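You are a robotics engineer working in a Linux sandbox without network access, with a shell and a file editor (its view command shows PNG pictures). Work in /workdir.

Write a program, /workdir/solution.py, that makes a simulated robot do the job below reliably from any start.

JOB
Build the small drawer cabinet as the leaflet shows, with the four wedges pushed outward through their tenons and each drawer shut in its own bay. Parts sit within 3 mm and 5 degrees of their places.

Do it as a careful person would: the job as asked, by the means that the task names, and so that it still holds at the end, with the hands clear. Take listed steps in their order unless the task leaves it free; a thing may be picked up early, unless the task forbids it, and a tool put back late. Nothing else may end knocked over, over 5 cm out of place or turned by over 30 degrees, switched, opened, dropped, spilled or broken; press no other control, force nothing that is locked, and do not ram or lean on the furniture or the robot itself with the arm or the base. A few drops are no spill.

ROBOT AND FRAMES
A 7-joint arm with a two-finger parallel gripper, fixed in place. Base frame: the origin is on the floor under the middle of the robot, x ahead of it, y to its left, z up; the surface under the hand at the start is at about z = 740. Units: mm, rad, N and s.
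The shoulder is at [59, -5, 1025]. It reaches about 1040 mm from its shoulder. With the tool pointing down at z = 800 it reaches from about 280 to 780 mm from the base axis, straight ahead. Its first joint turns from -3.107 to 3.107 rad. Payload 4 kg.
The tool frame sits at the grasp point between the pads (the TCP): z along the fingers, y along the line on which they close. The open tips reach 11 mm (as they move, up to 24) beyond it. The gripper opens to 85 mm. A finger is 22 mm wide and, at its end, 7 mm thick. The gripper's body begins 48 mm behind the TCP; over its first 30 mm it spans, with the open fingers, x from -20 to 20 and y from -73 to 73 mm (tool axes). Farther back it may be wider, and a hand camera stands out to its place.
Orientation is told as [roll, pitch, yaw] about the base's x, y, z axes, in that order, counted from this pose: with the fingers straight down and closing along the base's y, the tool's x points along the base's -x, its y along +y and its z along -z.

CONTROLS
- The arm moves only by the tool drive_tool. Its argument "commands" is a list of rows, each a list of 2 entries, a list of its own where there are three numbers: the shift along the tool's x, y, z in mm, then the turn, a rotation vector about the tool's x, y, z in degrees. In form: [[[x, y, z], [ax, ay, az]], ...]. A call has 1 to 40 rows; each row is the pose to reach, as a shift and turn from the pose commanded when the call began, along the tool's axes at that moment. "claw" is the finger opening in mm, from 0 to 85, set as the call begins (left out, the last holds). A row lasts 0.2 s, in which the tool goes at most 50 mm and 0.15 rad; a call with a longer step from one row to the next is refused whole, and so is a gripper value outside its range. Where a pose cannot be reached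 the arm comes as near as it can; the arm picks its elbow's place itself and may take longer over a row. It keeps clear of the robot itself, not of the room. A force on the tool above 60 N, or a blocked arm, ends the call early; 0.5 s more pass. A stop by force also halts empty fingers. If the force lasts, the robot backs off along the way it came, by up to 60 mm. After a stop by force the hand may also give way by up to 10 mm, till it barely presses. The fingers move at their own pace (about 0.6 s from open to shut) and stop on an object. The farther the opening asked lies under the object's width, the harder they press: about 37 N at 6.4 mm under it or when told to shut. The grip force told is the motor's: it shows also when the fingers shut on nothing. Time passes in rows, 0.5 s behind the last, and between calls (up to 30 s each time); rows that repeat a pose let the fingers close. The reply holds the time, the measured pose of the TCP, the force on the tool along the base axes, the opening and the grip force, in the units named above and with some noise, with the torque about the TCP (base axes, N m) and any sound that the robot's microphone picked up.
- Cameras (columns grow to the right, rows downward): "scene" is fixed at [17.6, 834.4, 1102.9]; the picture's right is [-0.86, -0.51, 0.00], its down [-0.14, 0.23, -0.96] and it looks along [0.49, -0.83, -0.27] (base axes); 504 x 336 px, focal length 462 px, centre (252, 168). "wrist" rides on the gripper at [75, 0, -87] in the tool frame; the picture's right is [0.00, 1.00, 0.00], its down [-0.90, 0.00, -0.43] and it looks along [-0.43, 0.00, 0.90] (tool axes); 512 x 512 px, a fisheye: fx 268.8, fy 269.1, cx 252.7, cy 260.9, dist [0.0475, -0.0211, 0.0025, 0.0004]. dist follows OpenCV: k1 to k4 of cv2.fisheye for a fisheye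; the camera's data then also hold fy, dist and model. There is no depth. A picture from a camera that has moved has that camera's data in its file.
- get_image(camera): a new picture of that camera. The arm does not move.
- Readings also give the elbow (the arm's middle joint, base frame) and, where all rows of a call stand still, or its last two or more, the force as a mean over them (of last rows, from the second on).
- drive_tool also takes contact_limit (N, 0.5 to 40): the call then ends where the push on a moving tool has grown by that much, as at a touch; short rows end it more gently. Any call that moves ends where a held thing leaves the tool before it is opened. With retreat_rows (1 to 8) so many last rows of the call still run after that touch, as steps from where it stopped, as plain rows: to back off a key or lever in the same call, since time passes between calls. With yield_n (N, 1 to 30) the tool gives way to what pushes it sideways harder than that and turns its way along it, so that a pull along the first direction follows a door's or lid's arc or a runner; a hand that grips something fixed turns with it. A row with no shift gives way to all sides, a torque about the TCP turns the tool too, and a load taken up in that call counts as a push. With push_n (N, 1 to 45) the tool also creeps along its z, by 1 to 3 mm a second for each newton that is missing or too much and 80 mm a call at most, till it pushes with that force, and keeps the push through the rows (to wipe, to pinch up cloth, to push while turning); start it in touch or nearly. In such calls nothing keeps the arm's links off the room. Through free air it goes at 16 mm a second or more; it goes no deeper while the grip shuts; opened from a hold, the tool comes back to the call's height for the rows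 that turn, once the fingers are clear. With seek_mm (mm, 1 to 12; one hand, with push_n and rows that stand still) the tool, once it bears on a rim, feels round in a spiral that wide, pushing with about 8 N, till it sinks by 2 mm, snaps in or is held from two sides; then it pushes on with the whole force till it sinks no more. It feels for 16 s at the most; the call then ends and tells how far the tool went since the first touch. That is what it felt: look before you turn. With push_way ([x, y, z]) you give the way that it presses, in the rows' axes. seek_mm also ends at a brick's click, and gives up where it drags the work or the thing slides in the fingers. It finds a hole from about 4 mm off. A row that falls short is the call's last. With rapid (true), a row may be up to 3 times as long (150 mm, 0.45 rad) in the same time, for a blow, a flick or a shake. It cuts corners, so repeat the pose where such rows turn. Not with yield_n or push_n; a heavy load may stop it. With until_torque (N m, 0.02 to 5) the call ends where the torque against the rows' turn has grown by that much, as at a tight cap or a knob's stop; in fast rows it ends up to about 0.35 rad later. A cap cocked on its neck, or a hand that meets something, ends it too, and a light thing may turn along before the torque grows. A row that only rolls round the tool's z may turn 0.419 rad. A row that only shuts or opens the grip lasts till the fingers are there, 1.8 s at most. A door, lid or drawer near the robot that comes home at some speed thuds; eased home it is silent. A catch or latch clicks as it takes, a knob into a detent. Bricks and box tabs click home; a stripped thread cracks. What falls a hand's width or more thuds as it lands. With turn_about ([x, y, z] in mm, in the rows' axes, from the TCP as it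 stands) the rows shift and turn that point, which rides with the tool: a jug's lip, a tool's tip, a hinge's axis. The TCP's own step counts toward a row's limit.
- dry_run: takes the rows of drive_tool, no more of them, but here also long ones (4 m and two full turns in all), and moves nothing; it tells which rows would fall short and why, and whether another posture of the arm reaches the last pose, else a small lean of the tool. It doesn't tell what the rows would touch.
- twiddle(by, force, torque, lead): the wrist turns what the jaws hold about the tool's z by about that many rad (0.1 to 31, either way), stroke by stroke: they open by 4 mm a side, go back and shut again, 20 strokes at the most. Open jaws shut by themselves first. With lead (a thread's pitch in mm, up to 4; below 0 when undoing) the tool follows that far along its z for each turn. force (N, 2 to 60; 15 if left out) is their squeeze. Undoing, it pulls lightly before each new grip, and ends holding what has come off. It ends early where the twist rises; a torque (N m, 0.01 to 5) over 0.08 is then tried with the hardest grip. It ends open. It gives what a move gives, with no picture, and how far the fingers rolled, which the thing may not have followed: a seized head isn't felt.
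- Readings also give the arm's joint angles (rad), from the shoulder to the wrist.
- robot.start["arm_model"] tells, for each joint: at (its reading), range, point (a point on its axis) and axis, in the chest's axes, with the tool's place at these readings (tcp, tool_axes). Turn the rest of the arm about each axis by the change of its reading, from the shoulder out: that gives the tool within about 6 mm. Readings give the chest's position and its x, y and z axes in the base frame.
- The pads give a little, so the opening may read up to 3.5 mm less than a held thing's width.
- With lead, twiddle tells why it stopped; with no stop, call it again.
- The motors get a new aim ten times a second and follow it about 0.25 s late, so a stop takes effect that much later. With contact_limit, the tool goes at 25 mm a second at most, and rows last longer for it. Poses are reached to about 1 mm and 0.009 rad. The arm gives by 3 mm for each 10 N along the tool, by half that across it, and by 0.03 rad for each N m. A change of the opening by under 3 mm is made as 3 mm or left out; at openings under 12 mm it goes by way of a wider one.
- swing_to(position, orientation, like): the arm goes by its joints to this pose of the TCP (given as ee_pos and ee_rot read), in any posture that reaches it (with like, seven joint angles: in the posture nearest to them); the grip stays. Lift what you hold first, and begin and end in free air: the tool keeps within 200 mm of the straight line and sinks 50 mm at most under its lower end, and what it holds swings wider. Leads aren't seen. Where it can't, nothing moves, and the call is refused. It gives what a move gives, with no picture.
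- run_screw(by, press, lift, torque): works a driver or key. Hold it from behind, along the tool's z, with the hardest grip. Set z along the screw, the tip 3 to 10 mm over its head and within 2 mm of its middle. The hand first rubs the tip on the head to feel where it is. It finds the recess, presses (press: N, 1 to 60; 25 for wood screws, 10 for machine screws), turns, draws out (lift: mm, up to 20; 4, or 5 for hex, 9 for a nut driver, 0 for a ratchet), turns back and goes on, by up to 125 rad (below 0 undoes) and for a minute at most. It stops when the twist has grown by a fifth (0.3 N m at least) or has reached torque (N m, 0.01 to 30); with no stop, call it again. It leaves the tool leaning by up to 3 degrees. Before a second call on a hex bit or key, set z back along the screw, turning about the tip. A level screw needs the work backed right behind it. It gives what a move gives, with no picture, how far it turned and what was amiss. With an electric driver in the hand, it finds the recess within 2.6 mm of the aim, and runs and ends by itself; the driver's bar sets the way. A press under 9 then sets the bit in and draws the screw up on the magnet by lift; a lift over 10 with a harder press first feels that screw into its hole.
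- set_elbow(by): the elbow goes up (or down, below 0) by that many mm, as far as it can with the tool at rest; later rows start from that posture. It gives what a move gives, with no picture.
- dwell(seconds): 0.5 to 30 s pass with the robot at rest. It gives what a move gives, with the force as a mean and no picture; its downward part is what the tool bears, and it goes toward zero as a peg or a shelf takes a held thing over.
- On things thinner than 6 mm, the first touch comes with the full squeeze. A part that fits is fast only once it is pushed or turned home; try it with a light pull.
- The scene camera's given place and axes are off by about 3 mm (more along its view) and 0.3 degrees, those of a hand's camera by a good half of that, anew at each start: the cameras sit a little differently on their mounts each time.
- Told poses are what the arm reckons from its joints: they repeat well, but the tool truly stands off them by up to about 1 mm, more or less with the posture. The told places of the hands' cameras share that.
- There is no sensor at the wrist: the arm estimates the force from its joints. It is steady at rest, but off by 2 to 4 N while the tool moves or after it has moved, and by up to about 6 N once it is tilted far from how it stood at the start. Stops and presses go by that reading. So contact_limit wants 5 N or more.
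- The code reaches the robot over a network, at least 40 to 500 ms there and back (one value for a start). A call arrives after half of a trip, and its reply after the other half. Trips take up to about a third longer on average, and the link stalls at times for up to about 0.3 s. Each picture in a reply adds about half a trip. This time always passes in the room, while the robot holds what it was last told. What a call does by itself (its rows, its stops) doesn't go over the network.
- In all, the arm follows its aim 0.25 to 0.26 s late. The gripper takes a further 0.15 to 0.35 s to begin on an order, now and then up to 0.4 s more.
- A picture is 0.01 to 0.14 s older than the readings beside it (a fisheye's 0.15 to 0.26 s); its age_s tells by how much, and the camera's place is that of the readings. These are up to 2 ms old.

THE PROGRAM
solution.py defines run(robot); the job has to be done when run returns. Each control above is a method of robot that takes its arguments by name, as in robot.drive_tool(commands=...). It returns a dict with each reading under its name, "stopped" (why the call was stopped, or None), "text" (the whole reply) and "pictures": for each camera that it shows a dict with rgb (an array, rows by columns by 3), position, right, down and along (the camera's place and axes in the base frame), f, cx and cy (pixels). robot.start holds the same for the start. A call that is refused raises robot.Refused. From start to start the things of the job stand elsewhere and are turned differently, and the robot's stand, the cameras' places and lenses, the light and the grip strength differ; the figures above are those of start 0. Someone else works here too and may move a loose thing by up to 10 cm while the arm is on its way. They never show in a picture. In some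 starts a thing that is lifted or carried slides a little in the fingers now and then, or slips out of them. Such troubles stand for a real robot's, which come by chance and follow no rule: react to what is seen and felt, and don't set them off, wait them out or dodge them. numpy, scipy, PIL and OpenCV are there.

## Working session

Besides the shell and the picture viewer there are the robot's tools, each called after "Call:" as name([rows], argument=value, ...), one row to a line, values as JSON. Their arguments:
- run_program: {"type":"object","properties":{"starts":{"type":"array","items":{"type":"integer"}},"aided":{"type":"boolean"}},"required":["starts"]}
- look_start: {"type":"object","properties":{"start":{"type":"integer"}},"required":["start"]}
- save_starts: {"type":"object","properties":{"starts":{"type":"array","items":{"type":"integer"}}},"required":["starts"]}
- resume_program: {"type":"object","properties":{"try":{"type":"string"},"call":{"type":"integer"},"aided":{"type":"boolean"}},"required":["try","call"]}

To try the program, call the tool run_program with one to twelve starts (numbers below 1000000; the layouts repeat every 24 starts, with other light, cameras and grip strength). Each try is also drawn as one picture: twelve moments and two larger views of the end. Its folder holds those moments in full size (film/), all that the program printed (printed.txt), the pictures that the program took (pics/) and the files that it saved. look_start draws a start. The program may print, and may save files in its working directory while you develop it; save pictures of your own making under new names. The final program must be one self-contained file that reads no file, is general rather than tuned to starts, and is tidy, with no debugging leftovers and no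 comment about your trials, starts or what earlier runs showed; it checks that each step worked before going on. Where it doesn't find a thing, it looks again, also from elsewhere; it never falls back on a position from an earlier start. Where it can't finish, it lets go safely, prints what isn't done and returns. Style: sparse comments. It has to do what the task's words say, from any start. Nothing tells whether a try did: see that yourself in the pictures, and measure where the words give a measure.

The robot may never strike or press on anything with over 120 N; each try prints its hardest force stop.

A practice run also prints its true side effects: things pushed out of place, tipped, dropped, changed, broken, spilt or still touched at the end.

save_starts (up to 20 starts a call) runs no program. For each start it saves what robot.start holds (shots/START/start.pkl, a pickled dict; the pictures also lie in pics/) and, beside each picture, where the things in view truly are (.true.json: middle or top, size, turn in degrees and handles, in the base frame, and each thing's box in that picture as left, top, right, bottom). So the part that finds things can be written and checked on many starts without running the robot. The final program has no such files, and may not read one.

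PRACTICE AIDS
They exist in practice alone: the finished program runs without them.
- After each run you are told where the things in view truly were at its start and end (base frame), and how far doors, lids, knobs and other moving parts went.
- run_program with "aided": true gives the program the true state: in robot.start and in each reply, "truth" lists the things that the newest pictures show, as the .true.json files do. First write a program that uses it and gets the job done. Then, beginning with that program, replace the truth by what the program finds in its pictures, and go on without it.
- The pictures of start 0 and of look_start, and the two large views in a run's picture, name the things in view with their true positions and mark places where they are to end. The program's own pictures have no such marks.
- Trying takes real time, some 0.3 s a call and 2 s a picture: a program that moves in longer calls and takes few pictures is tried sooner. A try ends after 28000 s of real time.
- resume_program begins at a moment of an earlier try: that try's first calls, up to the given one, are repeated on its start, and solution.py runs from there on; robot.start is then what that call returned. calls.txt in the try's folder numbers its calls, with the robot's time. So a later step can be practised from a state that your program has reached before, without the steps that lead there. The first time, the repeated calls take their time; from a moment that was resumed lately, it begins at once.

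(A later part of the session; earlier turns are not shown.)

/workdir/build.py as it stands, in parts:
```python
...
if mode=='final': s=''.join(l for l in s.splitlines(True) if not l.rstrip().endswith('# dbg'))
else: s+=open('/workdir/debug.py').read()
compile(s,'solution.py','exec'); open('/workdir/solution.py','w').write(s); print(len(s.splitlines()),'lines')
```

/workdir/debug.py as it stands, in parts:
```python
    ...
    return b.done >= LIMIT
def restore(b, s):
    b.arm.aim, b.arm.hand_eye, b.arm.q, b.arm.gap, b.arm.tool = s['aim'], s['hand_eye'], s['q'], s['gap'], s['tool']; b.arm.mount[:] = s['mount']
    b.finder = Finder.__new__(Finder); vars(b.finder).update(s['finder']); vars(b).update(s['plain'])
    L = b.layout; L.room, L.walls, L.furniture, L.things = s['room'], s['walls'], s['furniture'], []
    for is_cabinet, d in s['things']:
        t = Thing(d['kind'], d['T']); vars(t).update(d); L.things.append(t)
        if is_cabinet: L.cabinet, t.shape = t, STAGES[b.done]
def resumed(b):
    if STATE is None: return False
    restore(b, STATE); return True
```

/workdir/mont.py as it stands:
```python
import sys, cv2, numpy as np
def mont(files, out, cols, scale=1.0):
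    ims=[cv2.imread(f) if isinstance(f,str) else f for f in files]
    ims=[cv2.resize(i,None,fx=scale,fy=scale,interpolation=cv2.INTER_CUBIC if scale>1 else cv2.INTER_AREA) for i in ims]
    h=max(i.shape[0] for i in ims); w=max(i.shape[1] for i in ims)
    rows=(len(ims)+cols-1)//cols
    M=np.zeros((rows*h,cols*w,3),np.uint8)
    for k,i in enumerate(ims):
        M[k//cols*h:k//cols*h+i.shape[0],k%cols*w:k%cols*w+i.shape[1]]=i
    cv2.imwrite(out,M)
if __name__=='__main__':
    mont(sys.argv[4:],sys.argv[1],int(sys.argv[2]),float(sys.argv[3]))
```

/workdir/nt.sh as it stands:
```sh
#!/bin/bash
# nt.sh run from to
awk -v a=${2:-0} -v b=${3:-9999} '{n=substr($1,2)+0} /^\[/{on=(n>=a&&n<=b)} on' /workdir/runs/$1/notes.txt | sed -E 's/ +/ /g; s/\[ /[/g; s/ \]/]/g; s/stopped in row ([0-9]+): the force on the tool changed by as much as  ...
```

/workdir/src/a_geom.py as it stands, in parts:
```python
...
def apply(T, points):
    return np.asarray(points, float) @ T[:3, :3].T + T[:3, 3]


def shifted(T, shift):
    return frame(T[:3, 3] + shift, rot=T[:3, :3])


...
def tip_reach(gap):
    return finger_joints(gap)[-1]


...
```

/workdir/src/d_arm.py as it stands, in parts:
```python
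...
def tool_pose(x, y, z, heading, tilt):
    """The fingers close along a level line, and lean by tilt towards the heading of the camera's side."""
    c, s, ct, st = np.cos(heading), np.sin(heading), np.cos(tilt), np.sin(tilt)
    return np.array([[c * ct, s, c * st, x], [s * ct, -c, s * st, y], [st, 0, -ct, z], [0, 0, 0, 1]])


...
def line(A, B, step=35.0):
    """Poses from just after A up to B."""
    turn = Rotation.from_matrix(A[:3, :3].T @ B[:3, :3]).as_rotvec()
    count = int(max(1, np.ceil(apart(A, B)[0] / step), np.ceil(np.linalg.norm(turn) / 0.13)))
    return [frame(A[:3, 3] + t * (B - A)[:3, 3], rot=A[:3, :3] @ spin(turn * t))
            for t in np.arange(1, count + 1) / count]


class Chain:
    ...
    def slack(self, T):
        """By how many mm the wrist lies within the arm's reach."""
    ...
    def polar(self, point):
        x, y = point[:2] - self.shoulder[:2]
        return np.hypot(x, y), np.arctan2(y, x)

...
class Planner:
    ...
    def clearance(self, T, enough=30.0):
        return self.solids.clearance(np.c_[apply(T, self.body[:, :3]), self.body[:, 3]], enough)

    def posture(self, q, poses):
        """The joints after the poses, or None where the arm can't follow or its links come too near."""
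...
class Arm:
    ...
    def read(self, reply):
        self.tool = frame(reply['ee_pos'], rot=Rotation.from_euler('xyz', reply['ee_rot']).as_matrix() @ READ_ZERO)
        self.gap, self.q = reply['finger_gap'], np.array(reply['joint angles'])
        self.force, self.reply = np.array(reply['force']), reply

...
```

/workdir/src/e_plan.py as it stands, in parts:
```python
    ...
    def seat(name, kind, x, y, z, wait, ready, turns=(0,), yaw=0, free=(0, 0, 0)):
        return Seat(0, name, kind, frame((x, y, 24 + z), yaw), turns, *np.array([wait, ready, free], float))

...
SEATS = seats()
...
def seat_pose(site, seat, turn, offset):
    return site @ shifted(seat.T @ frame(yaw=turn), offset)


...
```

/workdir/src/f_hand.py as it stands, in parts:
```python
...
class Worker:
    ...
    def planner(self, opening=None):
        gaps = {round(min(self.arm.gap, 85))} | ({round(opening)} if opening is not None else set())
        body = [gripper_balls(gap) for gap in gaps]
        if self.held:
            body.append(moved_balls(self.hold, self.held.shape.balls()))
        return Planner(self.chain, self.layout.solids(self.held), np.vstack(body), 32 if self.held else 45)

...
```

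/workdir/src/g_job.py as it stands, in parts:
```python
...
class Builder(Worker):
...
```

View /workdir/start0/pics/000_scene.png

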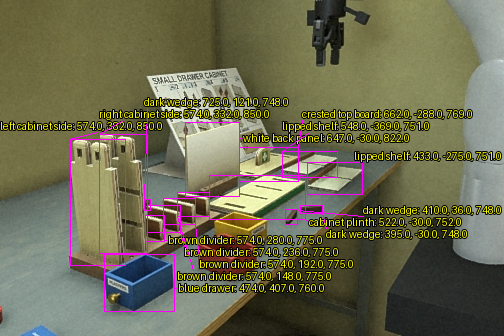

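```bash
cd /workdir && W=200 ./nt.sh 017_start9 | grep -v ' follow \| find ' | head -190
```

```text
[23 48] calibrated 0.88 [0.43 -1.14 -1.46 0.08 0.04 -0.01] [506.07 313.61 737.97 0 0 -44.34]
[23 48] left side [-117 0 24 0 0 0.] err [0.1 -0.4 -1.5] -0 t0
[23 48] right side [-67 0 24 0 0 0.] err [0.4 0.2 -1.5] -0 t0
[23 48] back [295 73 6 0 0 0.] err [-0.1 -0.3 -2.5] -0 t0
[23 48] divider [-15 0 10 0 0 0.] err [0.2 -0.6 -2.5] -0 t0
[23 48] divider [29 0 10 0 0 0.] err [0.3 0.3 -2.5] -0 t0
[23 48] divider [73 0 10 0 0 0.] err [0.4 0.2 -2.5] -0 t0
[23 48] divider [117 0 10 0 0 0.] err [0.5 0.1 -2.5] -0 t0
[23 48] plinth [300.9 -44.37 0 0 0 0.69] err [0.1 -0.4 -2.] -0 t0
[23 48] top [542.53 97.92 0 0 0 -1.02] err [1.5 -0.8 -2.] -0 t0
[23 48] shelf [579.62 -26.76 0 0 0 4.49] err [1.5 -1.1 -1.5] -1 t0
[23 48] shelf [583.99 -156.4 0 0 0 10.57] err [0.9 -0.8 -1.5] -0 t0
[23 48] blue drawer [-43.63 157.03 0 0 0 49.55] err [0.7 -0.3 -2.] 1 t0
[23 48] red drawer [-166.24 -156.03 0 0 0 -170.98] 
[23 48] yellow drawer [125.18 -183.72 0 0 0 -168.8] 
[23 48] wedge [-83.45 -129.85 0 0 0 5.04] err [2.9 2.1 -2.] -177 t0
[23 48] wedge [371.64 -150.89 0 0 0 39.74] err [0.7 -0.7 -2.] -0 t0
[23 48] wedge [5.96 -176.19 0 0 0 33.95] err [1.4 -0.9 -2.] -2 t0
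[23 48] wedge [273.27 -135.75 0 0 0 54.56] err [1.9 -0.4 -2.] -0 t0
[23 48] CHECKPOINT 0 calls 22
[25 61] == right side [0 0 172.43 3.14 0.] 80 0
[29 70] gripped right side gap 66.1 off [0.04 0.28 0.06 -0.02 0.03 -0.06] F [1.7 -0.7 -0.4]
[32 78] held right side 0.77 0.78 276 [0.96 -0.25 0.66 -0.03 -0.12 -0.16] [0.94 -0.27 0.76 -0.04 -0.13 -0.18] err [-0.5 -0.7 -1.6] 1 t0 nominal err [-1 -0 -2.3] 1 t0
[32 78] cabinet 0.92 0.92 269 [-0.16 -1.24 -0.09 0.01] [-0.17 -1.3 0.01] err [-0.9 -1.2 -2.1] -0 t0
[34 79] held right side 0.78 0.77 276 [-0.05 -0.01 0.05 -0 0.01 -0.] [-0.06 -0.02 0.06 -0 0.01 -0.] err [-0.5 -0.2 -1.9] 1 t0 nominal err [-0.9 0.5 -2.6] 1 t0
[34 79] cabinet 0.92 0.92 244 [-0.37 0.65 0 -0.04] [-0.4 0.68 -0.05] err [-0.7 -0.4 -2.] -0 t0
[35 81] ready right side [-0.56 0.42 0.14 -0.08 0.01 -0.03] F [1.1 0 -1.2]
[36 83] pushed True F [0.1 -1.1 2.4] [0.15, 0.12, 0.01] None None
[37 83] held right side 0.79 0.79 271 [0 0.07 0.04 0.02 -0.01 -0.03] [0 0.08 0.07 0.03 -0.02 -0.04] err [-0.5 -0.5 -2.4] 1 t0 nominal err [-0.9 0.2 -3.2] 1 t0
[37 83] cabinet 0.87 0.87 223 [0.16 -0.07 0.02 -0.05] [0.18 -0.08 -0.06] err [-0.7 -0.6 -2.] -0 t0
[37 83] short 0.1 [0.24 -0.16 0.14] [-0.01 0.07 0.02] err [-0.5 -0.5 -2.4] 1 t0
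[40 87] cabinet 0.86 0.86 273 [-0.11 -0.1 -0.01 -0.01] [-0.12 -0.1 -0.01] err [-0.8 -0.6 -2.] -0 t0
[40 87] seated right side 0.7 267 [-0.01 -0.14 0.08 -0.01 0.39 0.02] err [-0.5 -0.6 -1.5] 1 t0
[40 87] CHECKPOINT 1 calls 39
[42 90] == left side [1.64 0 174.07 0 -0.17] 80 0
[46 102] gripped left side gap 66.1 off [-0.68 0.49 0.12 -0.06 0.04 0.04] F [0.7 -0.6 0.4]
[49 108] held left side 0.76 0.76 279 [-1.2 0.13 0.28 -0.01 -0.07 0.06] [-1.15 0.15 0.11 -0.01 -0.16 0.07] err [-1.8 -1.1 -1.6] -0 t0 nominal err [-1.5 -1.6 -1.8] -0 t0
[49 108] cabinet 0.91 0.92 195 [0.57 -0.88 0.02 0.07] [0.62 -0.94 0.08] err [-1 -1.6 -2.] -0 t0
[51 110] held left side 0.76 0.76 281 [0.06 -0.03 -0.09 -0.03 -0.06 0.06] [0.07 -0.03 -0.13 -0.03 -0.08 0.05] err [-0.9 -0.5 -1.9] -0 t0 nominal err [-0.5 -1.1 -2.1] -0 t0
[51 110] cabinet 0.86 0.86 191 [0.11 0.34 0.03 -0.01] [0.13 0.36 -0.] err [-0.7 -1.5 -2.] -0 t0
[52 112] ready left side [0.31 0.57 -0.18 -0.15 -0.07 0.03] F [0.8 0.1 0.]
[53 114] pushed True F [1.3 1.1 3.] [-0.06, 0.24, 0.15] None None
[54 114] held left side 0.75 0.75 278 [-0.39 0.05 -0.02 0 0.12 0.09] [-0.4 0.04 -0 -0 0.13 0.09] err [-1.3 -0.5 -2.3] -0 t1 nominal err [-0.8 -1.3 -2.5] -0 t1
[54 114] cabinet 0.86 0.86 185 [-0.24 -0.18 0.02 0.02] [-0.27 -0.19 0.03] err [-1 -1.4 -2.] -0 t0
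[54 114] short 0.2 [0.58 -0.12 0.19] [-0.21 0.21 0.08] err [-1.3 -0.5 -2.3] -0 t1
[57 117] cabinet 0.83 0.83 193 [0.29 -0.41 0.03 0.01] [0.34 -0.44 0.01] err [-1.1 -1.9 -2.] -0 t0
[57 117] seated left side 0.79 275 [0.4 -0.08 0.05 -0.31 -0.28 0.01] err [-0.9 -1.3 -1.4] -0 t0
[57 117] CHECKPOINT 2 calls 56
[59 120] == back [-29.26 0 121.46 3.14 -0.26] 22 0
[63 133] gripped back gap 6.1 off [-0.4 -0.38 0.02 -0.09 -0.01 0.05] F [2 -0.2 0.9]
[66 137] held back 0.68 0.72 84 [-0.31 0.25 -0.52 0.24 0.25 -0.04] [-0.38 0.17 -1.53 0.24 0.45 -0.09] err [0.7 -0.8 -3.6] 0 t0 nominal err [1 -1 -3.] 0 t0
[66 137] cabinet 0.6 0.61 450 [-0.13 1.46 -0.15 -0.06] [-0.21 1.6 -0.07] err [-0.2 -0.8 -2.2] -0 t0
[68 139] held back 0.67 0.68 84 [0.26 -0.32 -0.28 -0.1 -0 -0.05] [0.23 -0.37 -1.02 -0.11 0.13 -0.07] err [-0.2 -0.9 -3.7] 0 t0 nominal err [0.1 -0.8 -2.8] 0 t0
[68 139] cabinet 0.62 0.62 424 [-0.04 -0.13 -0.04 0.05] [-0.03 -0.13 0.06] err [-0.3 -0.9 -2.1] -0 t0
[69 141] ready back [-0.46 -0.14 -0.12 -0.06 0.06 -0.1] F [-0.1 0.1 -0.8]
[70 148] pushed True F [1.4 0.3 1.1] [0.2, 0.18, -0.14] None None
[71 148] held back 0.65 0.64 26 [0.05 -0.1 -0.04 -0.11 -0.02 0.02] [0.6 -0.14 0.29 -0.14 -0.28 0.04] err [0.6 -1.6 -3.7] -0 t0 nominal err [0.9 -1.5 -2.8] -0 t0
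[71 148] cabinet 0.54 0.54 178 [0.43 0.06 -0.05 0.09] [0.47 0.14 0.13] err [0.1 -1.1 -2.1] -0 t0
[71 148] short -1.1 [-0.39 -0.33 -1.15] [-0.12 0.13 0.05] err [0.6 -1.6 -3.7] -0 t0
[74 152] cabinet 0.62 0.62 408 [0.15 -0.18 -0.11 -0.03] [0.15 -0.19 -0.04] err [0.1 -1.4 -2.1] -0 t0
[74 152] seated back 0.74 68 [-0.76 -0 -0.33 -0 0.48 -0.14] err [0.8 -1.8 -3.] -0 t0
[74 152] CHECKPOINT 3 calls 73
[76 157] == bottom divider [-0 -24.98 44.53 1.57 0.58] 22 0
[80 167] gripped divider gap 9.1 off [-0.49 -0.25 0.27 -0.18 0.1 0.08] F [1.2 0.8 1.3]
[83 178] held divider 0.27 0.62 54 [-0.32 0.53 -0.68 -0.12 -0.02 0.36] [-0.22 -8.78 -16.63 -8.21 -0.08 -0.27] err [-1.1 1.1 -2.7] 0 t0 nominal err [-1.4 0.2 -2.6] -0 t0
[83 178] cabinet 0.63 0.63 308 [-1.4 1.49 0.45 -0.14] [-1.45 1.56 -0.16] err [0.1 0.7 -1.6] -0 t0
[85 180] held divider 0.3 0.61 54 [-0.31 0.44 -0.7 -0.13 -0.03 0.23] [-0.17 -2.39 -16.48 -6.9 -0.09 -0.41] err [-1 0.5 -2.8] 1 t0 nominal err [-1.3 -0.3 -2.6] 0 t0
[85 180] cabinet 0.6 0.59 277 [0.29 0.18 0.52 -0.02] [0.3 0.18 -0.02] err [0.4 0.6 -1.5] -0 t0
[86 182] ready bottom divider [-0.64 0 -0.14 -0.17 0.29 0.08] F [1.7 0.4 1.]
[87 184] pushed True F [1.2 1.4 2.5] [-0.25, 0.29, 0.17] None None
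[88 184] held divider 0.3 0.67 54 [-0.31 0.39 -0.72 -0.14 -0.03 0.3] [-0.16 -15.9 -18.52 -8.34 -0.04 -0.12] err [-0.9 0.3 -3.1] -0 t0 nominal err [-1.2 -0.4 -2.9] -1 t0
[88 184] cabinet 0.6 0.6 242 [0.18 -0.26 0.26 -0.01] [0.18 -0.27 -0.01] err [0.4 0.3 -1.8] -0 t0
[88 184] short -1.1 [0.24 -0.45 -1.15] [0.26 -0.01 -0.09] err [-1 -0.2 -2.4] -1 t0
[91 187] cabinet 0.46 0.47 378 [-0.48 -0.36 0.1 0.03] [-0.58 0.91 0.67] err [-0.2 0.4 -1.9] -0 t0
[91 187] seated bottom divider 0.62 54 [-0.12 0.27 -2.84 -0.23 -0.04 -0.09] err [-1.2 0.8 -4.3] -1 t0
[91 187] CHECKPOINT 4 calls 90
[93 194] moved wedge [1.12 -3.34 0 0 0 -178.91]
[93 194] == bottom divider [-0 -24.98 44.53 1.57 0.58] 22 0
[97 202] gripped divider gap 8.7 off [-0.65 0.06 -0.22 0.04 -0.05 -0.04] F [1.1 0.6 1.7]
[100 213] held divider 0.44 0.64 54 [-0.25 0.75 -0.76 -0.13 -0.01 0.3] [-0.43 2.86 -7.64 -1.18 -0.07 -0.07] err [-0.2 1.4 -2.9] 1 t0 nominal err [-1.1 0.1 -2.3] 0 t0
[100 213] cabinet 0.58 0.58 391 [-0.2 0.08 0.35 0.12] [-0.2 0.08 0.13] err [-0.3 0.6 -1.7] -0 t0
[102 215] held divider 0.4 0.61 52 [-0.12 0.24 -0.69 -0.14 -0.02 -0.07] [-0.01 -11.25 -14.63 -7.19 -0.06 -0.56] err [-0.2 1.2 -3.2] 1 t0 nominal err [-1.1 -0.3 -1.9] 0 t0
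[102 215] cabinet 0.54 0.54 357 [-0.28 0.15 0.29 0.08] [-0.29 0.17 0.09] err [-0.4 0.9 -1.7] -0 t0
[103 217] ready bottom divider [0.05 0.36 0.57 -0.1 -0.15 0.1] F [0.2 0.8 2.2]
[104 218] pushed True F [2.7 3.2 2.7] [-0.16, 0.25, -0.02] None None
[105 218] held divider 0.48 0.63 47 [-0.21 0.01 -0.36 -0.06 -0.03 -0.22] [0.14 -9.01 -14.62 -7.97 -0.06 -0.64] err [-0.6 1.8 -4.1] -0 t0 nominal err [-1.4 0 -2.5] -1 t0
[105 218] cabinet 0.53 0.53 333 [0.18 0.01 0.13 -0.01] [0.19 0.01 -0.02] err [-0.3 0.8 -1.9] -0 t0
[105 218] short -1.7 [0.29 -0.14 -1.74] [-0.03 0.01 -0.26] err [-0.6 1.8 -4.1] -0 t0
[108 222] cabinet 0.53 0.53 453 [0.11 -0.05 0.14 0.06] [0.11 -0.05 0.06] err [-0.2 0.7 -1.9] -0 t0
[108 222] seated bottom divider 0.54 42 [-2.99 0.04 -1.15 -0.12 -0.58 0.27] err [-3 3.2 -2.5] 0 t0
[108 222] CHECKPOINT 5 calls 107
[110 234] inspect shelf 0.61 0.24 err [-0.4 -0.4 -1.5] -0 t0
[110 234] == lower shelf [-12 -36 34.95 0 0.] 20 0
[114 242] gripped shelf gap 5.7 off [-0.35 0.52 0.12 0.29 0.11 -0.14] F [0.3 1.7 0.5]
[117 252] held shelf 0.8 0.81 134 [-1.55 0.22 -0.7 0.01 0.49 -0.19] [-1.61 0.26 -0.85 0.07 0.33 -0.2] err [-0.7 -0.6 -2.7] -0 t0 nominal err [-0 -1.5 -2.1] -0 t0
[117 252] cabinet 0.59 0.59 383 [1.18 -0.98 -0.5 -0.03] [1.26 -1.16 -0.08] err [-0.1 -0.9 -2.5] -0 t0
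[119 253] held shelf 0.8 0.79 134 [-0.05 0.02 -0.09 -0.01 -0.03 -0.01] [-0.04 0.03 -0.03 -0.03 0.06 -0.01] err [-1.1 -0.2 -2.2] -0 t0 nominal err [-0.5 -1.2 -1.5] -0 t0
[119 253] cabinet 0.53 0.53 335 [-0.24 -0.38 -0.52 -0.03] [-0.23 -0.45 -0.05] err [-0.5 -1 -2.5] -0 t0
[120 255] ready lower shelf [0.42 -0.44 0.49 0.28 -0.06 0.06] F [0.4 -0.7 0.]
[121 260] pushed True F [-0.2 -1.2 1.9] [0.18, 0.22, -0.02] None None
[122 260] held shelf 0.71 0.73 117 [-0.48 -0.09 -0.54 -0 0.27 0.2] [-0.53 -0.07 -0.15 0.02 2 0.19] err [-1.6 -0.3 -3.] -0 t0 nominal err [-0.6 -1.5 -1.7] 0 t0
[122 260] cabinet 0.65 0.66 90 [0.03 0.08 0.06 0.12] [0.09 -0.06 0.24] err [-0.4 -0.9 -2.] -0 t0
[122 260] short 0.1 [-0.08 -0.08 -1.5] [-0.3 0.35 0.12] err [-1.6 -0.3 -3.] -0 t0
[125 263] cabinet 0.6 0.59 227 [0.09 -0.3 -0.08 0.01] [0.09 -0.32 0.02] err [-0.6 -1.2 -2.1] -0 t0
[125 263] seated lower shelf 0.72 94 [0.58 0.25 -0.89 0.02 -0.45 -0.13] err [-1.2 -0.7 -2.5] -0 t0
[125 263] CHECKPOINT 6 calls 124
[127 268] == lower divider [0 0 43.49 1.57 0.] 22 0
[131 274] gripped divider gap 8.7 off [-0.01 0.06 0.25 -0.06 0.12 0.15] F [0 0.5 0.]
[134 283] held divider 0.53 0.62 38 [-0.17 0.01 -0.17 0.01 -0.03 -0.05] [-0.21 1.54 -2.41 1.88 -0.04 -0.08] err [-1.1 -0.5 -2.7] -0 t0 nominal err [-0.9 -0.6 -2.8] -0 t0
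[134 283] cabinet 0.61 0.61 630 [-0.11 0.36 0.42 -0.3] [-0.09 0.37 -0.32] err [-0.4 -0.9 -1.6] -0 t0
[136 285] held divider 0.55 0.62 22 [-0.03 0.02 -0.13 0.02 -0.01 -0.] [-0.16 -0.07 -3.57 -0.08 -0.03 0.16] err [-0.9 -0.5 -2.8] -0 t0 nominal err [-0.7 -0.7 -2.8] -0 t0
[136 285] cabinet 0.65 0.64 507 [0.19 -0.23 0.05 0.01] [0.26 -0.23 -0.] err [-0.4 -1.2 -2.] -0 t0
[137 287] ready lower divider [0.38 0.2 0.06 -0.04 0.03 -0.05] F [-0.1 -0.2 -0.2]
[138 289] pushed True F [0.3 -0.1 3.] [0.08, -0.12, -0.07] None None
[139 289] held divider 0.0 0.0 0 [0 0 0 0 0 0.] [0 0 0 0 0 0.] err [-1.2 -0.8 -3.4] -0 t0 nominal err [-1 -0.9 -3.4] -0 t0
[139 289] cabinet 0.74 0.73 297 [-0.19 0.29 -0.12 0.01] [-0.28 0.3 0.02] err [-0.4 -0.8 -2.1] -0 t0
[139 289] short -0.8 [0.75 -0.89 -0.79] [-0.04 -0 0.04] err [-1.2 -0.8 -3.4] -0 t0
[142 293] cabinet 0.65 0.65 731 [0.26 0.14 0.2 -0.07] [0.28 0.14 -0.07] err [-0.1 -0.9 -1.8] -0 t0
[142 293] seated lower divider 0.82 28 [0.43 -0 0.03 -0.01 0.09 -0.18] err [-0.5 -0 -2.3] -1 t0
[142 293] CHECKPOINT 7 calls 141
[144 298] inspect shelf 0.69 0.35 err [-1 0.4 -1.5] -0 t0
[144 298] == upper shelf [-12 -36 34.95 0 0.] 20 0
[148 305] gripped shelf gap 5.7 off [0.09 0.34 0.02 0.23 0 -0.13] F [0.2 0.7 0.]
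[151 312] held shelf 0.79 0.79 137 [-0.34 0.18 -0.7 -0.04 0.23 -0.12] [-0.37 0.22 -0.78 0.04 0.17 -0.13] err [-0.8 -0.7 -2.9] -0 t0 nominal err [-0.7 -1.1 -2.2] -0 t0
[151 312] cabinet 0.55 0.56 307 [-0.06 -0.99 -0.43 0.13] [0.04 -1.37 0.13] err [-0.8 -1.6 -2.5] -0 t0
[153 314] held shelf 0.8 0.8 136 [-0.02 0.02 -0.08 0 -0.06 -0.03] [-0.05 0.01 -0.16 -0.01 -0.17 -0.02] err [-1.1 -0.4 -2.8] -0 t0 nominal err [-1 -0.8 -2.] -0 t0
[153 314] cabinet 0.55 0.57 226 [0.33 0.75 -0.35 0.13] [0.2 1.44 0.37] err [-0 -1.3 -2.4] -0 t0
[154 316] ready upper shelf [0.46 0.53 -0.32 -0.04 -0.17 0.26] F [-0.3 0.9 0.]
[155 320] pushed True F [0 0.1 -0.6] [-0.01, -0.02, -0.06] None None
[156 320] held shelf 0.75 0.76 118 [-0.25 -0.01 -0.39 0.05 0.1 0.03] [-0.35 0.02 -0.69 0.15 -0.37 0.04] err [-1.6 -0.1 -3.7] -0 t0 nominal err [-1.3 -0.7 -2.6] 0 t0
[156 320] cabinet 0.58 0.58 156 [-0 -0.06 0.15 0.21] [-0 -0.16 0.28] err [-0.1 -1.3 -1.9] 0 t0
[156 320] short -0.8 [0.05 0.8 -1.36] [-0.17 0.15 -0.05] err [-1.6 -0.1 -3.7] -0 t0
[159 324] cabinet 0.55 0.55 377 [0.11 -0.54 0.02 0.] [0.1 -0.57 0.01] err [-0.4 -1.8 -2.] 0 t0
[159 324] seated upper shelf 0.68 94 [0.2 0.44 -1.25 0.13 -0.04 -0.17] err [-1.1 -0.9 -3.8] -0 t0
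[159 324] CHECKPOINT 8 calls 158
[161 329] == upper divider [0 0 43.49 1.57 0.] 22 0
[165 337] gripped divider gap 9.1 off [-0.13 -0.06 0.24 0.19 0.09 -0.09] F [-0.5 -0.9 1.2]
[168 344] held divider 0.62 0.61 81 [0 0.46 -0.4 -0.07 -0.32 -0.1] [0.04 0.26 -1.24 0.05 -0.39 -0.07] err [-1.7 -1.2 -3.4] -0 t0 nominal err [-2 -1.8 -3.3] -0 t0
[168 344] cabinet 0.56 0.57 822 [0.06 1.03 0.41 -0.41] [0.11 1.09 -0.46] err [0.4 -1.1 -1.6] -0 t0
[170 347] held divider 0.58 0.6 64 [0.07 -0.11 -0.12 0 -0.14 0.] [0.06 0.37 -1.28 0.98 -0.15 0.01] err [-1.4 -1.1 -3.6] -0 t0 nominal err [-1.7 -1.6 -3.3] -0 t0
[170 347] cabinet 0.59 0.6 787 [-0.04 -0.32 0.52 -0.02] [-0.05 -0.32 -0.02] err [0.1 -1.3 -1.5] -0 t0
[171 348] ready upper divider [-0.19 0.61 0.26 -0.18 -0.24 -0.14] F [0.8 -0.5 1.]
[172 351] pushed True F [0.4 -0.5 1.5] [0.08, -0.08, -0.11] None None
[173 351] held divider 0.7 0.75 47 [0.03 -0.56 0.14 0.12 0 -0.02] [0.03 1.04 -1.64 2.25 -0 0.] err [-1.8 -1.2 -3.1] -0 t1 nominal err [-1.7 -1.2 -2.9] -0 t1
[173 351] cabinet 0.61 0.6 690 [-0.14 0.18 0.57 -0.02] [-0.15 0.18 -0.03] err [0.1 -1 -1.5] -0 t0
[173 351] short -1.1 [0.9 -1.17 -1.13] [-0.14 -0.13 0.16] err [-1.8 -1.2 -3.1] -0 t1
[176 354] cabinet 0.59 0.59 821 [-0.43 0.3 0.48 0.01] [-0.49 0.31 0.03] err [0 -0.5 -1.6] -0 t0
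[176 354] seated upper divider 0.76 51 [0.66 0.51 -0.25 -0.16 0.15 0.12] err [-0.8 0.6 -2.3] -0 t0
[176 354] CHECKPOINT 9 calls 175
[178 358] == top [-11.67 0 41.1 0 0.79] 28 0
[182 367] gripped top gap 12.2 off [0.45 0.07 -0.15 0.05 0.09 -0.17] F [0.3 -1.7 1.1]
[185 374] held top 0.81 0.81 140 [-0.18 -0.07 0.07 0 -0.07 -0.25] [-0.28 -0.07 0.03 -0 -0.15 -0.25] err [-0.2 -1.1 -2.4] 0 t0 nominal err [0.1 -1.3 -2.1] 0 t0
[185 374] cabinet 0.64 0.65 253 [2.06 0.02 0.07 -0.04] [2.25 0.12 -0.02] err [1.5 -2 -2.] -0 t0
[187 378] held top 0.94 0.94 140 [-0.13 0.08 0.15 -0.01 -0.02 -0.05] [-0.16 0.08 0.16 -0.03 -0.03 -0.05] err [0.2 -1.2 -2.2] -1 t0 nominal err [0.5 -1.6 -2.] -0 t0
[187 378] cabinet 0.0 0.0 0 [0 0 0 0.] [0 0 0.] err [1.5 -2 -2.] -0 t0
[188 379] ready top [-0.37 -0.2 -0.23 -0.03 0.06 0.01] F [0.5 -0.7 -2.3]
[189 382] pushed True F [-0.6 -0.1 4.4] [0.28, 0.14, 0.04] None None
[190 382] held top 0.91 0.91 105 [-0.03 0.02 0.06 -0.04 0.05 0.05] [-0.01 0.03 0.1 -0.04 0.09 0.05] err [0.6 -1.4 -2.2] -0 t0 nominal err [0.9 -1.9 -2.] -0 t0
[190 382] cabinet 0.62 0.68 28 [0.42 0.04 0.04 0.01] [1.12 0 0.06] err [1.9 -2.2 -2.] -0 t0
[190 382] short 0.7 [0.5 -0.4 0.67] [-0.15 -0.23 -0.] err [0.6 -1.4 -2.2] -0 t0
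[193 387] cabinet 0.64 0.64 28 [0.16 -0.14 0.02 -0.04] [0.35 -0.52 0.13] err [1.5 -2.2 -2.] -1 t0
[193 387] seated top 0.92 90 [0.02 -0.71 0.66 -0.27 -0.27 -0.03] err [0 -1.3 -2.2] -1 t0
[193 387] CHECKPOINT 10 calls 192
[195 392] moved wedge [-42.92 30.9 0 0 0 -15.95]
[197 398] inspect wedge 0.77 0.23 err [0.4 -0.4 -2.] 1 t0
[197 398] == wedge [0 -16 26.5 -1.57 0.] 24 0
[201 408] gripped wedge gap 9.9 off [0.52 0.4 0.27 -0 0.11 0.08] F [0.2 -0.6 0.1]
[205 421] held wedge 0.35 0.56 59 [-0.29 0.13 0.2 -0.05 0.11 0.5] [0.07 -8.43 15.14 3.04 -0.02 -0.43] err [0.4 0.3 -0.1] 1 t2 nominal err [-0.3 0.6 -0.5] 1 t2
[205 421] cabinet 0.78 0.78 126 [-0.76 -0.19 0.28 -0.01] [-1.16 -0.2 -0.01] err [0.9 -1.6 -1.7] -0 t0
[207 423] held wedge 0.27 0.55 59 [0.21 0.18 0.06 -0 -0.04 -0.01] [0.07 -8.21 13.69 1.7 -0 -0.52] err [-0.5 -0.7 -0.6] 0 t2 nominal err [-0.9 -0 -0.9] 0 t2
[207 423] cabinet 0.77 0.77 91 [0 -0.15 0.12 0.04] [0 -0.15 0.04] err [0.8 -1.7 -1.9] -0 t0
[208 425] ready wedge [0.85 -0.22 -1.98 -0.11 -0.11 0.13] F [-0.4 -0.3 3.3]
[209 428] pushed True F [-0.6 0.6 4.3] [-0.11, -0.01, -0.1] None None
[210 428] held wedge 0.53 0.67 27 [0.4 0.13 -0.13 -0.24 -0.14 -0.01] [0.53 -0.23 0.03 -1.19 -0.22 -0.03] err [-0.2 -0.1 -1.2] 1 t2 nominal err [-0.4 0.6 -1.4] 1 t2
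[210 428] cabinet 0.62 0.68 96 [0.32 0 0.31 0.] [2.22 -0.02 -0.02] err [1 -1.9 -1.7] -0 t0
[210 428] short 2.4 [-2.27 -0 2.34] [-0.07 0.21 0.] err [-0.2 -0.1 -1.2] 1 t2
[212 430] held wedge 0.43 0.54 43 [0.22 0.11 0.09 -0.1 -0.08 -0.09] [-0.1 -9.25 15.42 2.12 0.02 0.04] err [-0.6 -1.2 -0.2] 0 t1 nominal err [-0.7 -0.2 -0.4] 0 t1
[212 430] cabinet 0.61 0.62 85 [-0 -0.42 0.36 -0.14] [-6.46 -0.44 -0.23] err [2 -3.5 -1.7] -1 t0
[213 432] ready wedge [-0.13 0.15 -1.5 0.05 -0.17 0.06] F [2.2 -1.2 3.7]
[214 434] pushed True F [-1.7 1.6 3.8] [-0.02, -0.13, -0.04] None None
[215 434] held wedge 0.59 0.66 26 [0 -0.12 -0.27 -0.26 -0.02 0.02] [0.03 -0.77 0.17 -1.42 -0.03 0.01] err [-0.6 -0.8 -0.7] 0 t1 nominal err [-0.7 0.1 -0.6] 1 t1
[215 434] cabinet 0.64 0.66 97 [-0.2 0.21 0.26 -0.02] [-0.47 0.22 -0.01] err [2 -3.2 -1.8] -1 t0
[215 434] short 0.6 [-0.54 -0.28 1.91] [-0.11 0.31 0.08] err [-0.6 -0.8 -0.7] 0 t1
[218 438] cabinet 0.72 0.76 141 [-0.49 0.21 0.08 0.] [-3.15 0.25 0.09] err [1.8 -2.7 -1.9] -1 t0
[218 438] seated wedge 0.76 39 [-0.21 -2.18 -2 -0.58 -0.12 0.39] err [0.4 -0.8 -4.7] -0 t0
[218 438] CHECKPOINT 11 calls 217
[220 442] inspect wedge 0.66 0.1 err [-1.6 0.5 -2.] -1 t0
[220 442] == wedge [0 -16 26.5 -1.57 0.] 24 0
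[224 457] gripped wedge gap 9.9 off [-0.27 0.67 -0.03 0 0 0.21] F [1 0.1 0.4]
[227 464] held wedge 0.54 0.55 59 [-0.03 -0.19 -0.16 0.05 0.02 -0.1] [-0.01 0.62 -1.08 0.5 0.02 -0.09] err [-0.7 -0.8 0.3] 0 t3 nominal err [-1.1 -0.4 0.5] 0 t3
```

View /workdir/runs/017_start9/film.png

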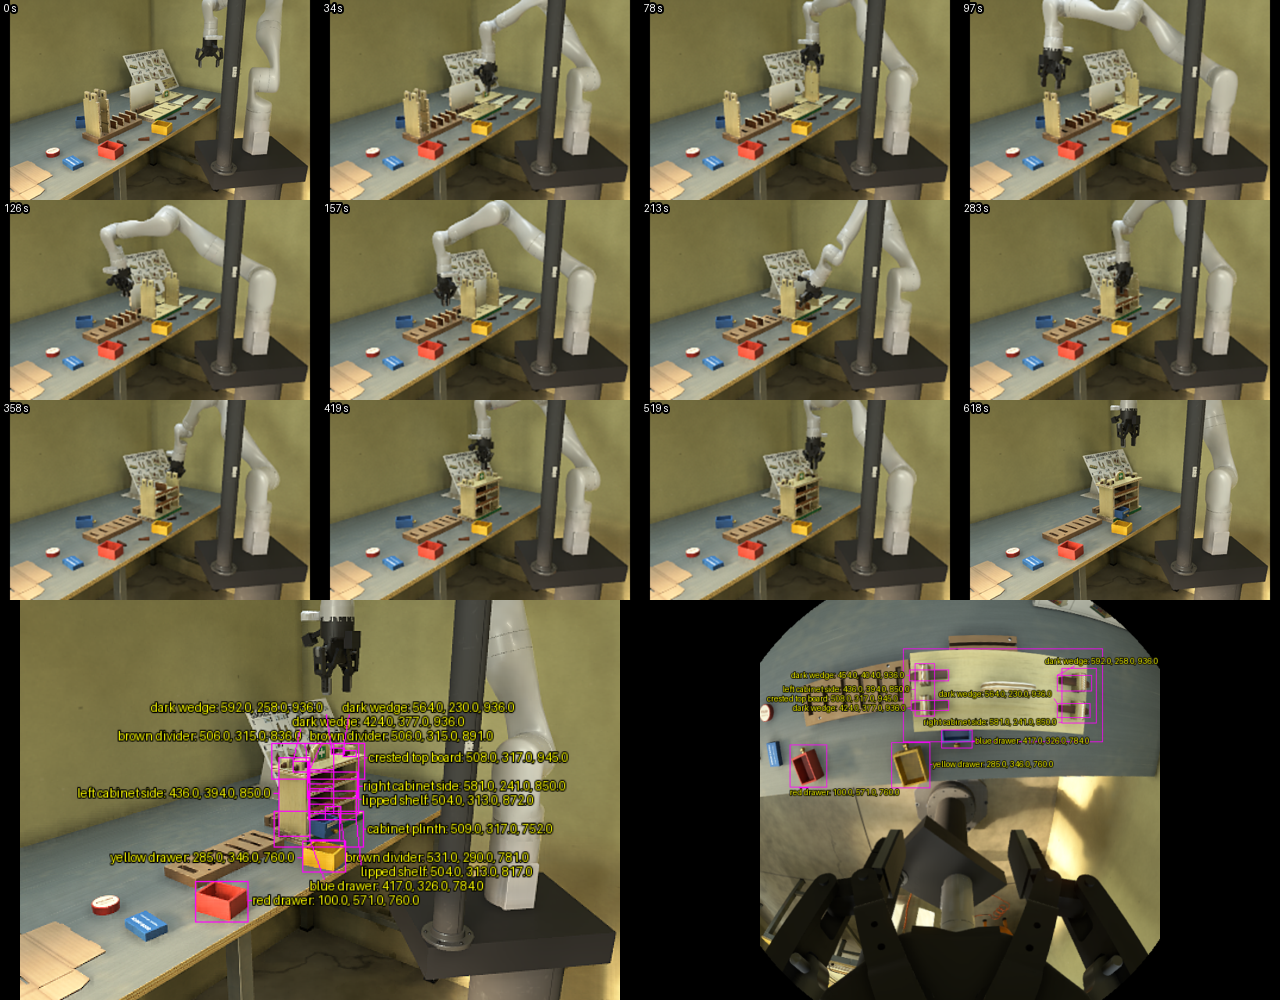

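```bash
cd /workdir && grep -h calibrated runs/01[2-7]*/notes.txt | sed -E 's/ +/ /g' | cut -c1-130; cat > tmp/z.py <<'E'
from dev import *
for n in range(24):
    zs=set()
    for f in glob.glob(f'shots/{n}/**/*.true.json',recursive=True):
        d=json.load(open(f)); d=d if isinstance(d,list) else d['things']
        zs|={t['centre'][2] for t in d if t['name']=='cabinet plinth'}
    print(zs,end=' ')
E
./r tmp/z.py; W=200 ./nt.sh 017_start9 228 999 | grep -v ' follow \| find ' | tail -52
```

```text
[24 49] calibrated 0.91 [ 0.26 -0.37 -0.59 0.09 0.14 0.09] [550.4 256.45 739. 0. 0. -37.98]
[24 49] calibrated 0.91 [ 0.29 0.61 -1.74 0.02 -0.06 0.04] [546.49 125.54 737.61 0. 0. -44.74]
[24 50] calibrated 0.91 [ 0.52 -0.58 -1.15 -0.03 0.06 0.09] [550.26 256.53 739.39 0. 0. -38. ]
[24 49] calibrated 0.91 [ 0.18 0.76 -2.2 -0.04 -0.05 0.02] [546.57 125.44 738.18 0. 0. -44.72]
[23 50] calibrated 0.83 [ 0.85 1.83 0.08 -0.09 0.02 -0.04] [583.19 243.08 739.54 0. 0. -60.38]
[24 49] calibrated 0.92 [ 0.37 -0.42 -0.65 0.04 0.09 0.08] [550.33 256.57 738.96 0. 0. -37.98]
[24 50] calibrated 0.94 [ 0.19 0.93 -2.05 0.02 -0.05 0.02] [546.65 125.42 738.17 0. 0. -44.74]
[24 59] calibrated 0.95 [1.26 0.15 1.71 0.07 0.1 0.03] [530.3 277.77 739.86 0. 0. -44.92]
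[23 52] calibrated 0.86 [ 0.92 1.92 0.58 -0.09 0.04 -0.05] [582.99 242.72 739.01 0. 0. -60.37]
[24 48] calibrated 0.92 [ 0.97 -0.77 -0.77 -0.04 0.05 0.01] [550.35 256.47 738.96 0. 0. -37.93]
[24 49] calibrated 0.96 [ 0.48 2.19 -3.99 0.04 -0.02 0.01] [546.43 124.95 740.34 0. 0. -44.69]
[24 52] calibrated 0.94 [ 1.14 2.06 -2.97 0.04 0.05 -0.01] [601.2 217.06 740.14 0. 0. -42.15]
[23 46] calibrated 0.94 [ 1.67 0.82 1.74 0.11 -0.03 0.15] [570.7 267.02 739.26 0. 0. -46.1 ]
[23 51] calibrated 0.82 [ 0.8 1.9 0.43 -0.12 0.07 -0.08] [582.98 242.64 739.02 0. 0. -60.34]
[23 46] calibrated 0.94 [-0.24 0.68 -2.62 -0. 0.03 -0.08] [568.41 247.52 739.68 0. 0. -46.58]
[23 48] calibrated 0.88 [ 0.43 -1.14 -1.46 0.08 0.04 -0.01] [506.07 313.61 737.97 0. 0. -44.34]
{752.0} {752.0} {752.0} {752.0} {752.0} {752.0} {752.0} {752.0} {752.0} {752.0} {752.0} {752.0} {752.0} {752.0} {752.0} {752.0} {752.0} {752.0} {752.0} {752.0} {752.0} {752.0} {752.0} {752.0} [251 500] gripped wedge gap 9.9 off [-0.46 -0.06 -0.03 0.11 -0 0.28] F [0.7 -0.4 0.5]
[254 508] held wedge 0.63 0.68 43 [-0.19 0.26 -0.22 -0.05 0.05 -0.08] [-0.17 -0.65 -1.47 -2.92 0.05 -0.19] err [-1 0.1 -3.3] -0 t0 nominal err [-1.7 0.4 -3.] -0 t0
[254 508] cabinet 0.64 0.64 220 [-0.26 0.27 -0 0.07] [-0.28 0.27 0.07] err [-0.7 0.4 -2.] -0 t0
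[256 511] held wedge 0.69 0.76 36 [-0.06 -0.14 -0.02 -0.04 0.01 -0.23] [-0.09 0.65 0.48 -4.82 0.02 -0.35] err [-1 0.3 -2.8] -1 t0 nominal err [-1.6 0.6 -2.5] -0 t0
[256 511] cabinet 0.57 0.57 214 [0.3 0 0.07 -0.01] [0.31 0 -0.01] err [-0.4 0.2 -2.] -0 t0
[257 513] ready wedge [-0.07 0.28 -0.01 0.07 0.32 0.26] F [0.2 -0.2 0.]
[258 516] pushed True F [-0.4 0.8 -0.1] [0.08, -0.17, -0.06] None None
[259 516] held wedge 0.58 0.65 23 [-0.08 0 0.05 -0 0.03 -0.08] [-0.18 2.07 2.32 -1.78 0.07 -0.1] err [-0.2 0.2 -2.8] -0 t0 nominal err [-0.9 0.4 -2.5] 0 t0
[259 516] cabinet 0.48 0.49 259 [1.01 -0.13 -0.05 0.04] [1.11 -0.29 0.13] err [0.2 -0.7 -2.1] -0 t0
[259 516] short -0.4 [0.36 -0.2 0.11] [-0.23 0.03 0.11] err [-0.2 0.2 -2.8] -0 t0
[262 519] cabinet 0.5 0.51 264 [-0.95 -0.26 0.04 -0.01] [-1.12 -0.37 0.06] err [-0.7 -0.2 -2.] -0 t0
[262 519] seated wedge 0.76 31 [0.09 1.39 0.88 -0.48 0.09 0.59] err [-0.3 -1 -1.9] 0 t0
[262 519] CHECKPOINT 13 calls 261
[264 525] inspect wedge 0.62 0.15 err [-1.1 -0.4 -2.] 1 t0
[264 525] == wedge [0 -16 26.5 1.57 0.] 24 0
[268 533] gripped wedge gap 9.9 off [-0.05 -0.34 0.47 0.11 0 -0.08] F [1.7 -0.1 -0.7]
[271 544] held wedge 0.57 0.68 37 [-0.18 -0.65 0.29 -0.08 0.04 -0.22] [-0.22 -0.15 0.7 -4.44 0.06 -0.36] err [-1.2 -0.5 -2.] 0 t0 nominal err [-1.5 -0 -2.7] 1 t0
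[271 544] cabinet 0.64 0.65 223 [-0.74 0.51 0.22 -0.05] [-0.78 0.57 -0.02] err [-0.8 0.7 -1.8] -0 t0
[273 546] held wedge 0.72 0.75 35 [-0.08 -0.14 0.03 -0.04 0.01 -0.26] [-0.09 -0.66 -0.62 -1.01 0.02 -0.33] err [-0.6 0.1 -2.] -0 t0 nominal err [-0.9 0.8 -2.8] 0 t0
[273 546] cabinet 0.59 0.59 214 [-0.1 0.12 0.29 0.06] [-0.1 0.26 0.15] err [-0.8 0.9 -1.7] -0 t0
[274 549] ready wedge [0.22 -0.11 -0.37 0.17 -0.12 0.14] F [0.7 -0.1 0.7]
[275 551] pushed True F [0.1 -0.1 2.5] [0.1, -0.14, -0.14] None None
[276 551] held wedge 0.71 0.76 23 [-0.01 -0.19 -0.02 0.03 -0 -0.13] [-0.03 1.58 1.6 -2.42 0 -0.26] err [-0.8 -0.5 -1.8] -0 t0 nominal err [-1.3 0.3 -2.6] 0 t0
[276 551] cabinet 0.5 0.5 253 [-0.95 -0.18 -0.01 0.1] [-1.14 -0.41 -0.01] err [-1.6 1.4 -2.] -0 t0
[276 551] short -0.5 [-0.58 -0.46 1.04] [-0.18 -0.02 -0.29] err [-0.8 -0.5 -1.8] -0 t0
[279 555] cabinet 0.52 0.53 261 [0.67 0.25 0.09 -0.03] [0.86 0.4 0.05] err [-1 1.1 -1.9] -0 t0
[279 555] seated wedge 0.79 29 [-0.17 0.46 1.2 -0.46 -0.01 -0.02] err [-0.9 0.4 -1.5] -0 t0
[279 555] CHECKPOINT 14 calls 278
[281 559] inspect blue drawer 0.85 0.37 err [-1 -1.1 -2.] 0 t0
[281 559] == blue drawer [0 -30.65 31.22 -1.57 -0.42] 74 0
[285 571] gripped blue drawer gap 58.5 off [-0.18 -0.09 0.08 -0.07 0.11 0.1] F [0.3 0.5 1.3]
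[288 585] held blue drawer 0.78 0.8 205 [0.07 2.72 0.14 0.48 0.03 0.01] [0.08 3.14 0.04 0.55 0 0.03] err [0.1 1.1 -2.4] -0 t0 nominal err [-1.6 -0.5 -2.5] -0 t0
[288 585] cabinet 0.37 0.45 90 [-1.11 0.65 -0.23 0.04] [-3.09 -0.93 0.08] err [-1.3 2.3 -2.3] -0 t0
[290 587] held blue drawer 0.75 0.74 205 [-0.04 0.59 0.07 0.38 0.06 0.06] [-0.04 0.73 0.06 0.45 0.07 0.08] err [-0 1 -1.8] -0 t1 nominal err [-2 -0.9 -1.8] -0 t1
[290 587] cabinet 0.49 0.52 123 [0.07 -0.37 -0.1 -0.06] [-0.55 -1.3 0.09] err [-4.1 2.3 -2.1] -0 t0
[291 588] ready blue drawer [-0.27 -0.13 -0.12 -0 0.17 -0.06] F [0.1 -0.3 2.5]
[292 592] pushed True F [1.4 -0.8 1.9] [-0.15, 0.03, -0.27] None None
[293 592] held blue drawer 0.76 0.75 132 [0.03 -0.34 0.4 0.31 -0.03 -0.07] [0.04 -0.31 0.55 0.54 -0.04 -0.1] err [-0.2 1 -2.1] -0 t0 nominal err [-1.9 -0.6 -2.5] -0 t0
[293 592] cabinet 0.41 0.45 186 [-0.89 0.82 -0.21 0.11] [-2.92 -1.49 1.37] err [-7.1 0.5 -2.2] 3 t0
[293 592] short 0.5 [1.98 -38.5 0.12] [0.11 0 -0.35] err [-0.2 1 -2.1] -0 t0
[295 595] no route [362.59 272.68 792.86 180 36 -134.02] [0.56 0.47 -0.19 2.31 -0.91 -0.07 -2.13]
[297 618] Traceback (most recent call last):
 try: plain_run(REC)
 builder.work()
 self.assemble()
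 self.build(SEATS[self.done])
 self.shut(seat)
 self.go(pusher(site, seat.free[1] - 24), [pusher(site, 0)], 26)
 raise Trouble('the arm finds no way')
<run_path>.Trouble: the arm finds no way

[297 618] wall 988 cpu 102
```

```bash
cd /workdir && cat >> dev.py <<'E'
def offline(run,stage):
    """A Builder restored from a checkpoint, without a robot."""
    s=pickle.load(open(f'runs/{run}/state_{stage:02d}.pkl','rb'))
    class R: start=dict(s['start'],pictures={'wrist':s['wrist']})
    b=Builder(R); d=open('/workdir/debug.py').read(); g=dict(globals()); exec(d[d.index('def restore'):d.index('def resumed')],g); g['restore'](b,s); return b
E
cat > tmp/sh.py <<'E'
from dev import *
b=offline('017_start9',14); L=b.layout; site=L.cabinet.T; seat=SEATS[14]
blue=[t for t in L.things if t.kind==seat.kind][0]; blue.T=seat_pose(site,seat,0,seat.free)
def pusher(site, y,tilt=-36):
    T = tool_pose(0, 0, 0, -np.pi / 2, np.radians(tilt))
    low, front = apply(T, (11, 0, tip_reach(26)))[2], apply(T, (-11, 0, tip_reach(26)))[1]
    return site @ shifted(T, seat.T[:3, 3] + (0, y - 39 - front, 5 - low))
LL=pickle.load(open('runs/017_start9/log.pkl','rb'))
for i in range(286,296):
    n,kw,d=LL[i]
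    if 'ee_pos' in d: print(i,n,d['ee_pos'],d['joint angles'])
d=[d for n,kw,d in LL[:295] if 'ee_pos' in d][-1]; b.arm.read(d); b.arm.aim=b.arm.tool
p=b.planner(26)
print(b.chain.range)
for tilt in (-36,-28,-20):
  for y in (-62,-50,-20,0):
    T=pusher(site,y,tilt); print(tilt,y,b.chain.polar(T[:3,3])[0].round(),p.clearance(T).round(1),b.chain.slack(T).round(), p.posture(b.arm.q,line(b.arm.aim,T)))
print(p.clearance(b.arm.aim))
E
./r tmp/sh.py
```

```text
286 drive_tool [366.0, 270.7, 801.6] [0.367, 0.569, -0.422, 2.374, -0.764, -0.251, -2.238]
288 drive_tool [367.4, 276.7, 794.1] [0.398, 0.595, -0.407, 2.356, -0.78, -0.262, -2.234]
290 drive_tool [367.4, 276.7, 794.6] [0.419, 0.585, -0.377, 2.346, -0.799, -0.23, -2.215]
291 drive_tool [400.9, 310.1, 793.8] [0.571, 0.604, -0.194, 2.204, -0.897, -0.098, -2.143]
293 drive_tool [399.7, 310.2, 793.9] [0.565, 0.604, -0.202, 2.208, -0.894, -0.101, -2.143]
294 drive_tool [371.8, 281.6, 822.7] [0.559, 0.475, -0.19, 2.313, -0.908, -0.066, -2.135]
295 drive_tool [386.4, 294.7, 1130.1] [0.518, 0.326, -0.328, 1.213, 0.106, 1.621, -0.093]
[[-3.    3.  ]
 [-2.15  2.15]
 [-3.    3.  ]
 [ 0.22  2.5 ]
 [-2.97  2.97]
 [-2.    2.  ]
 [-3.05  3.05]]
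-36 -62 408.0 12.9 -22.0 None
-36 -50 420.0 7.0 -10.0 None
-36 -20 450.0 -6.3 19.0 [ 0.12  0.85 -0.78  2.43 -0.6  -0.74 -2.26]
-36 0 470.0 -6.1 39.0 [ 0.15  0.84 -0.75  2.37 -0.62 -0.68 -2.24]
-28 -62 410.0 12.8 19.0 [ 0.14  0.73 -0.76  2.43 -0.82 -0.56 -2.13]
-28 -50 422.0 7.0 31.0 [ 0.17  0.72 -0.72  2.39 -0.82 -0.51 -2.12]
-28 -20 452.0 -5.9 60.0 [ 0.31  0.68 -0.53  2.3  -0.76 -0.37 -2.21]
-28 0 472.0 -3.8 80.0 [ 0.36  0.68 -0.47  2.24 -0.79 -0.31 -2.18]
-20 -62 413.0 12.7 63.0 [ 0.53  0.56 -0.21  2.31 -0.89 -0.1  -2.13]
-20 -50 425.0 7.0 75.0 [ 0.59  0.56 -0.14  2.27 -0.91 -0.05 -2.12]
-20 -20 454.0 -6.0 104.0 [ 0.73  0.58  0.02  2.18 -0.94  0.06 -2.12]
-20 0 474.0 -7.6 124.0 [ 0.81  0.61  0.13  2.12 -0.95  0.13 -2.13]
16.87015084655255
```

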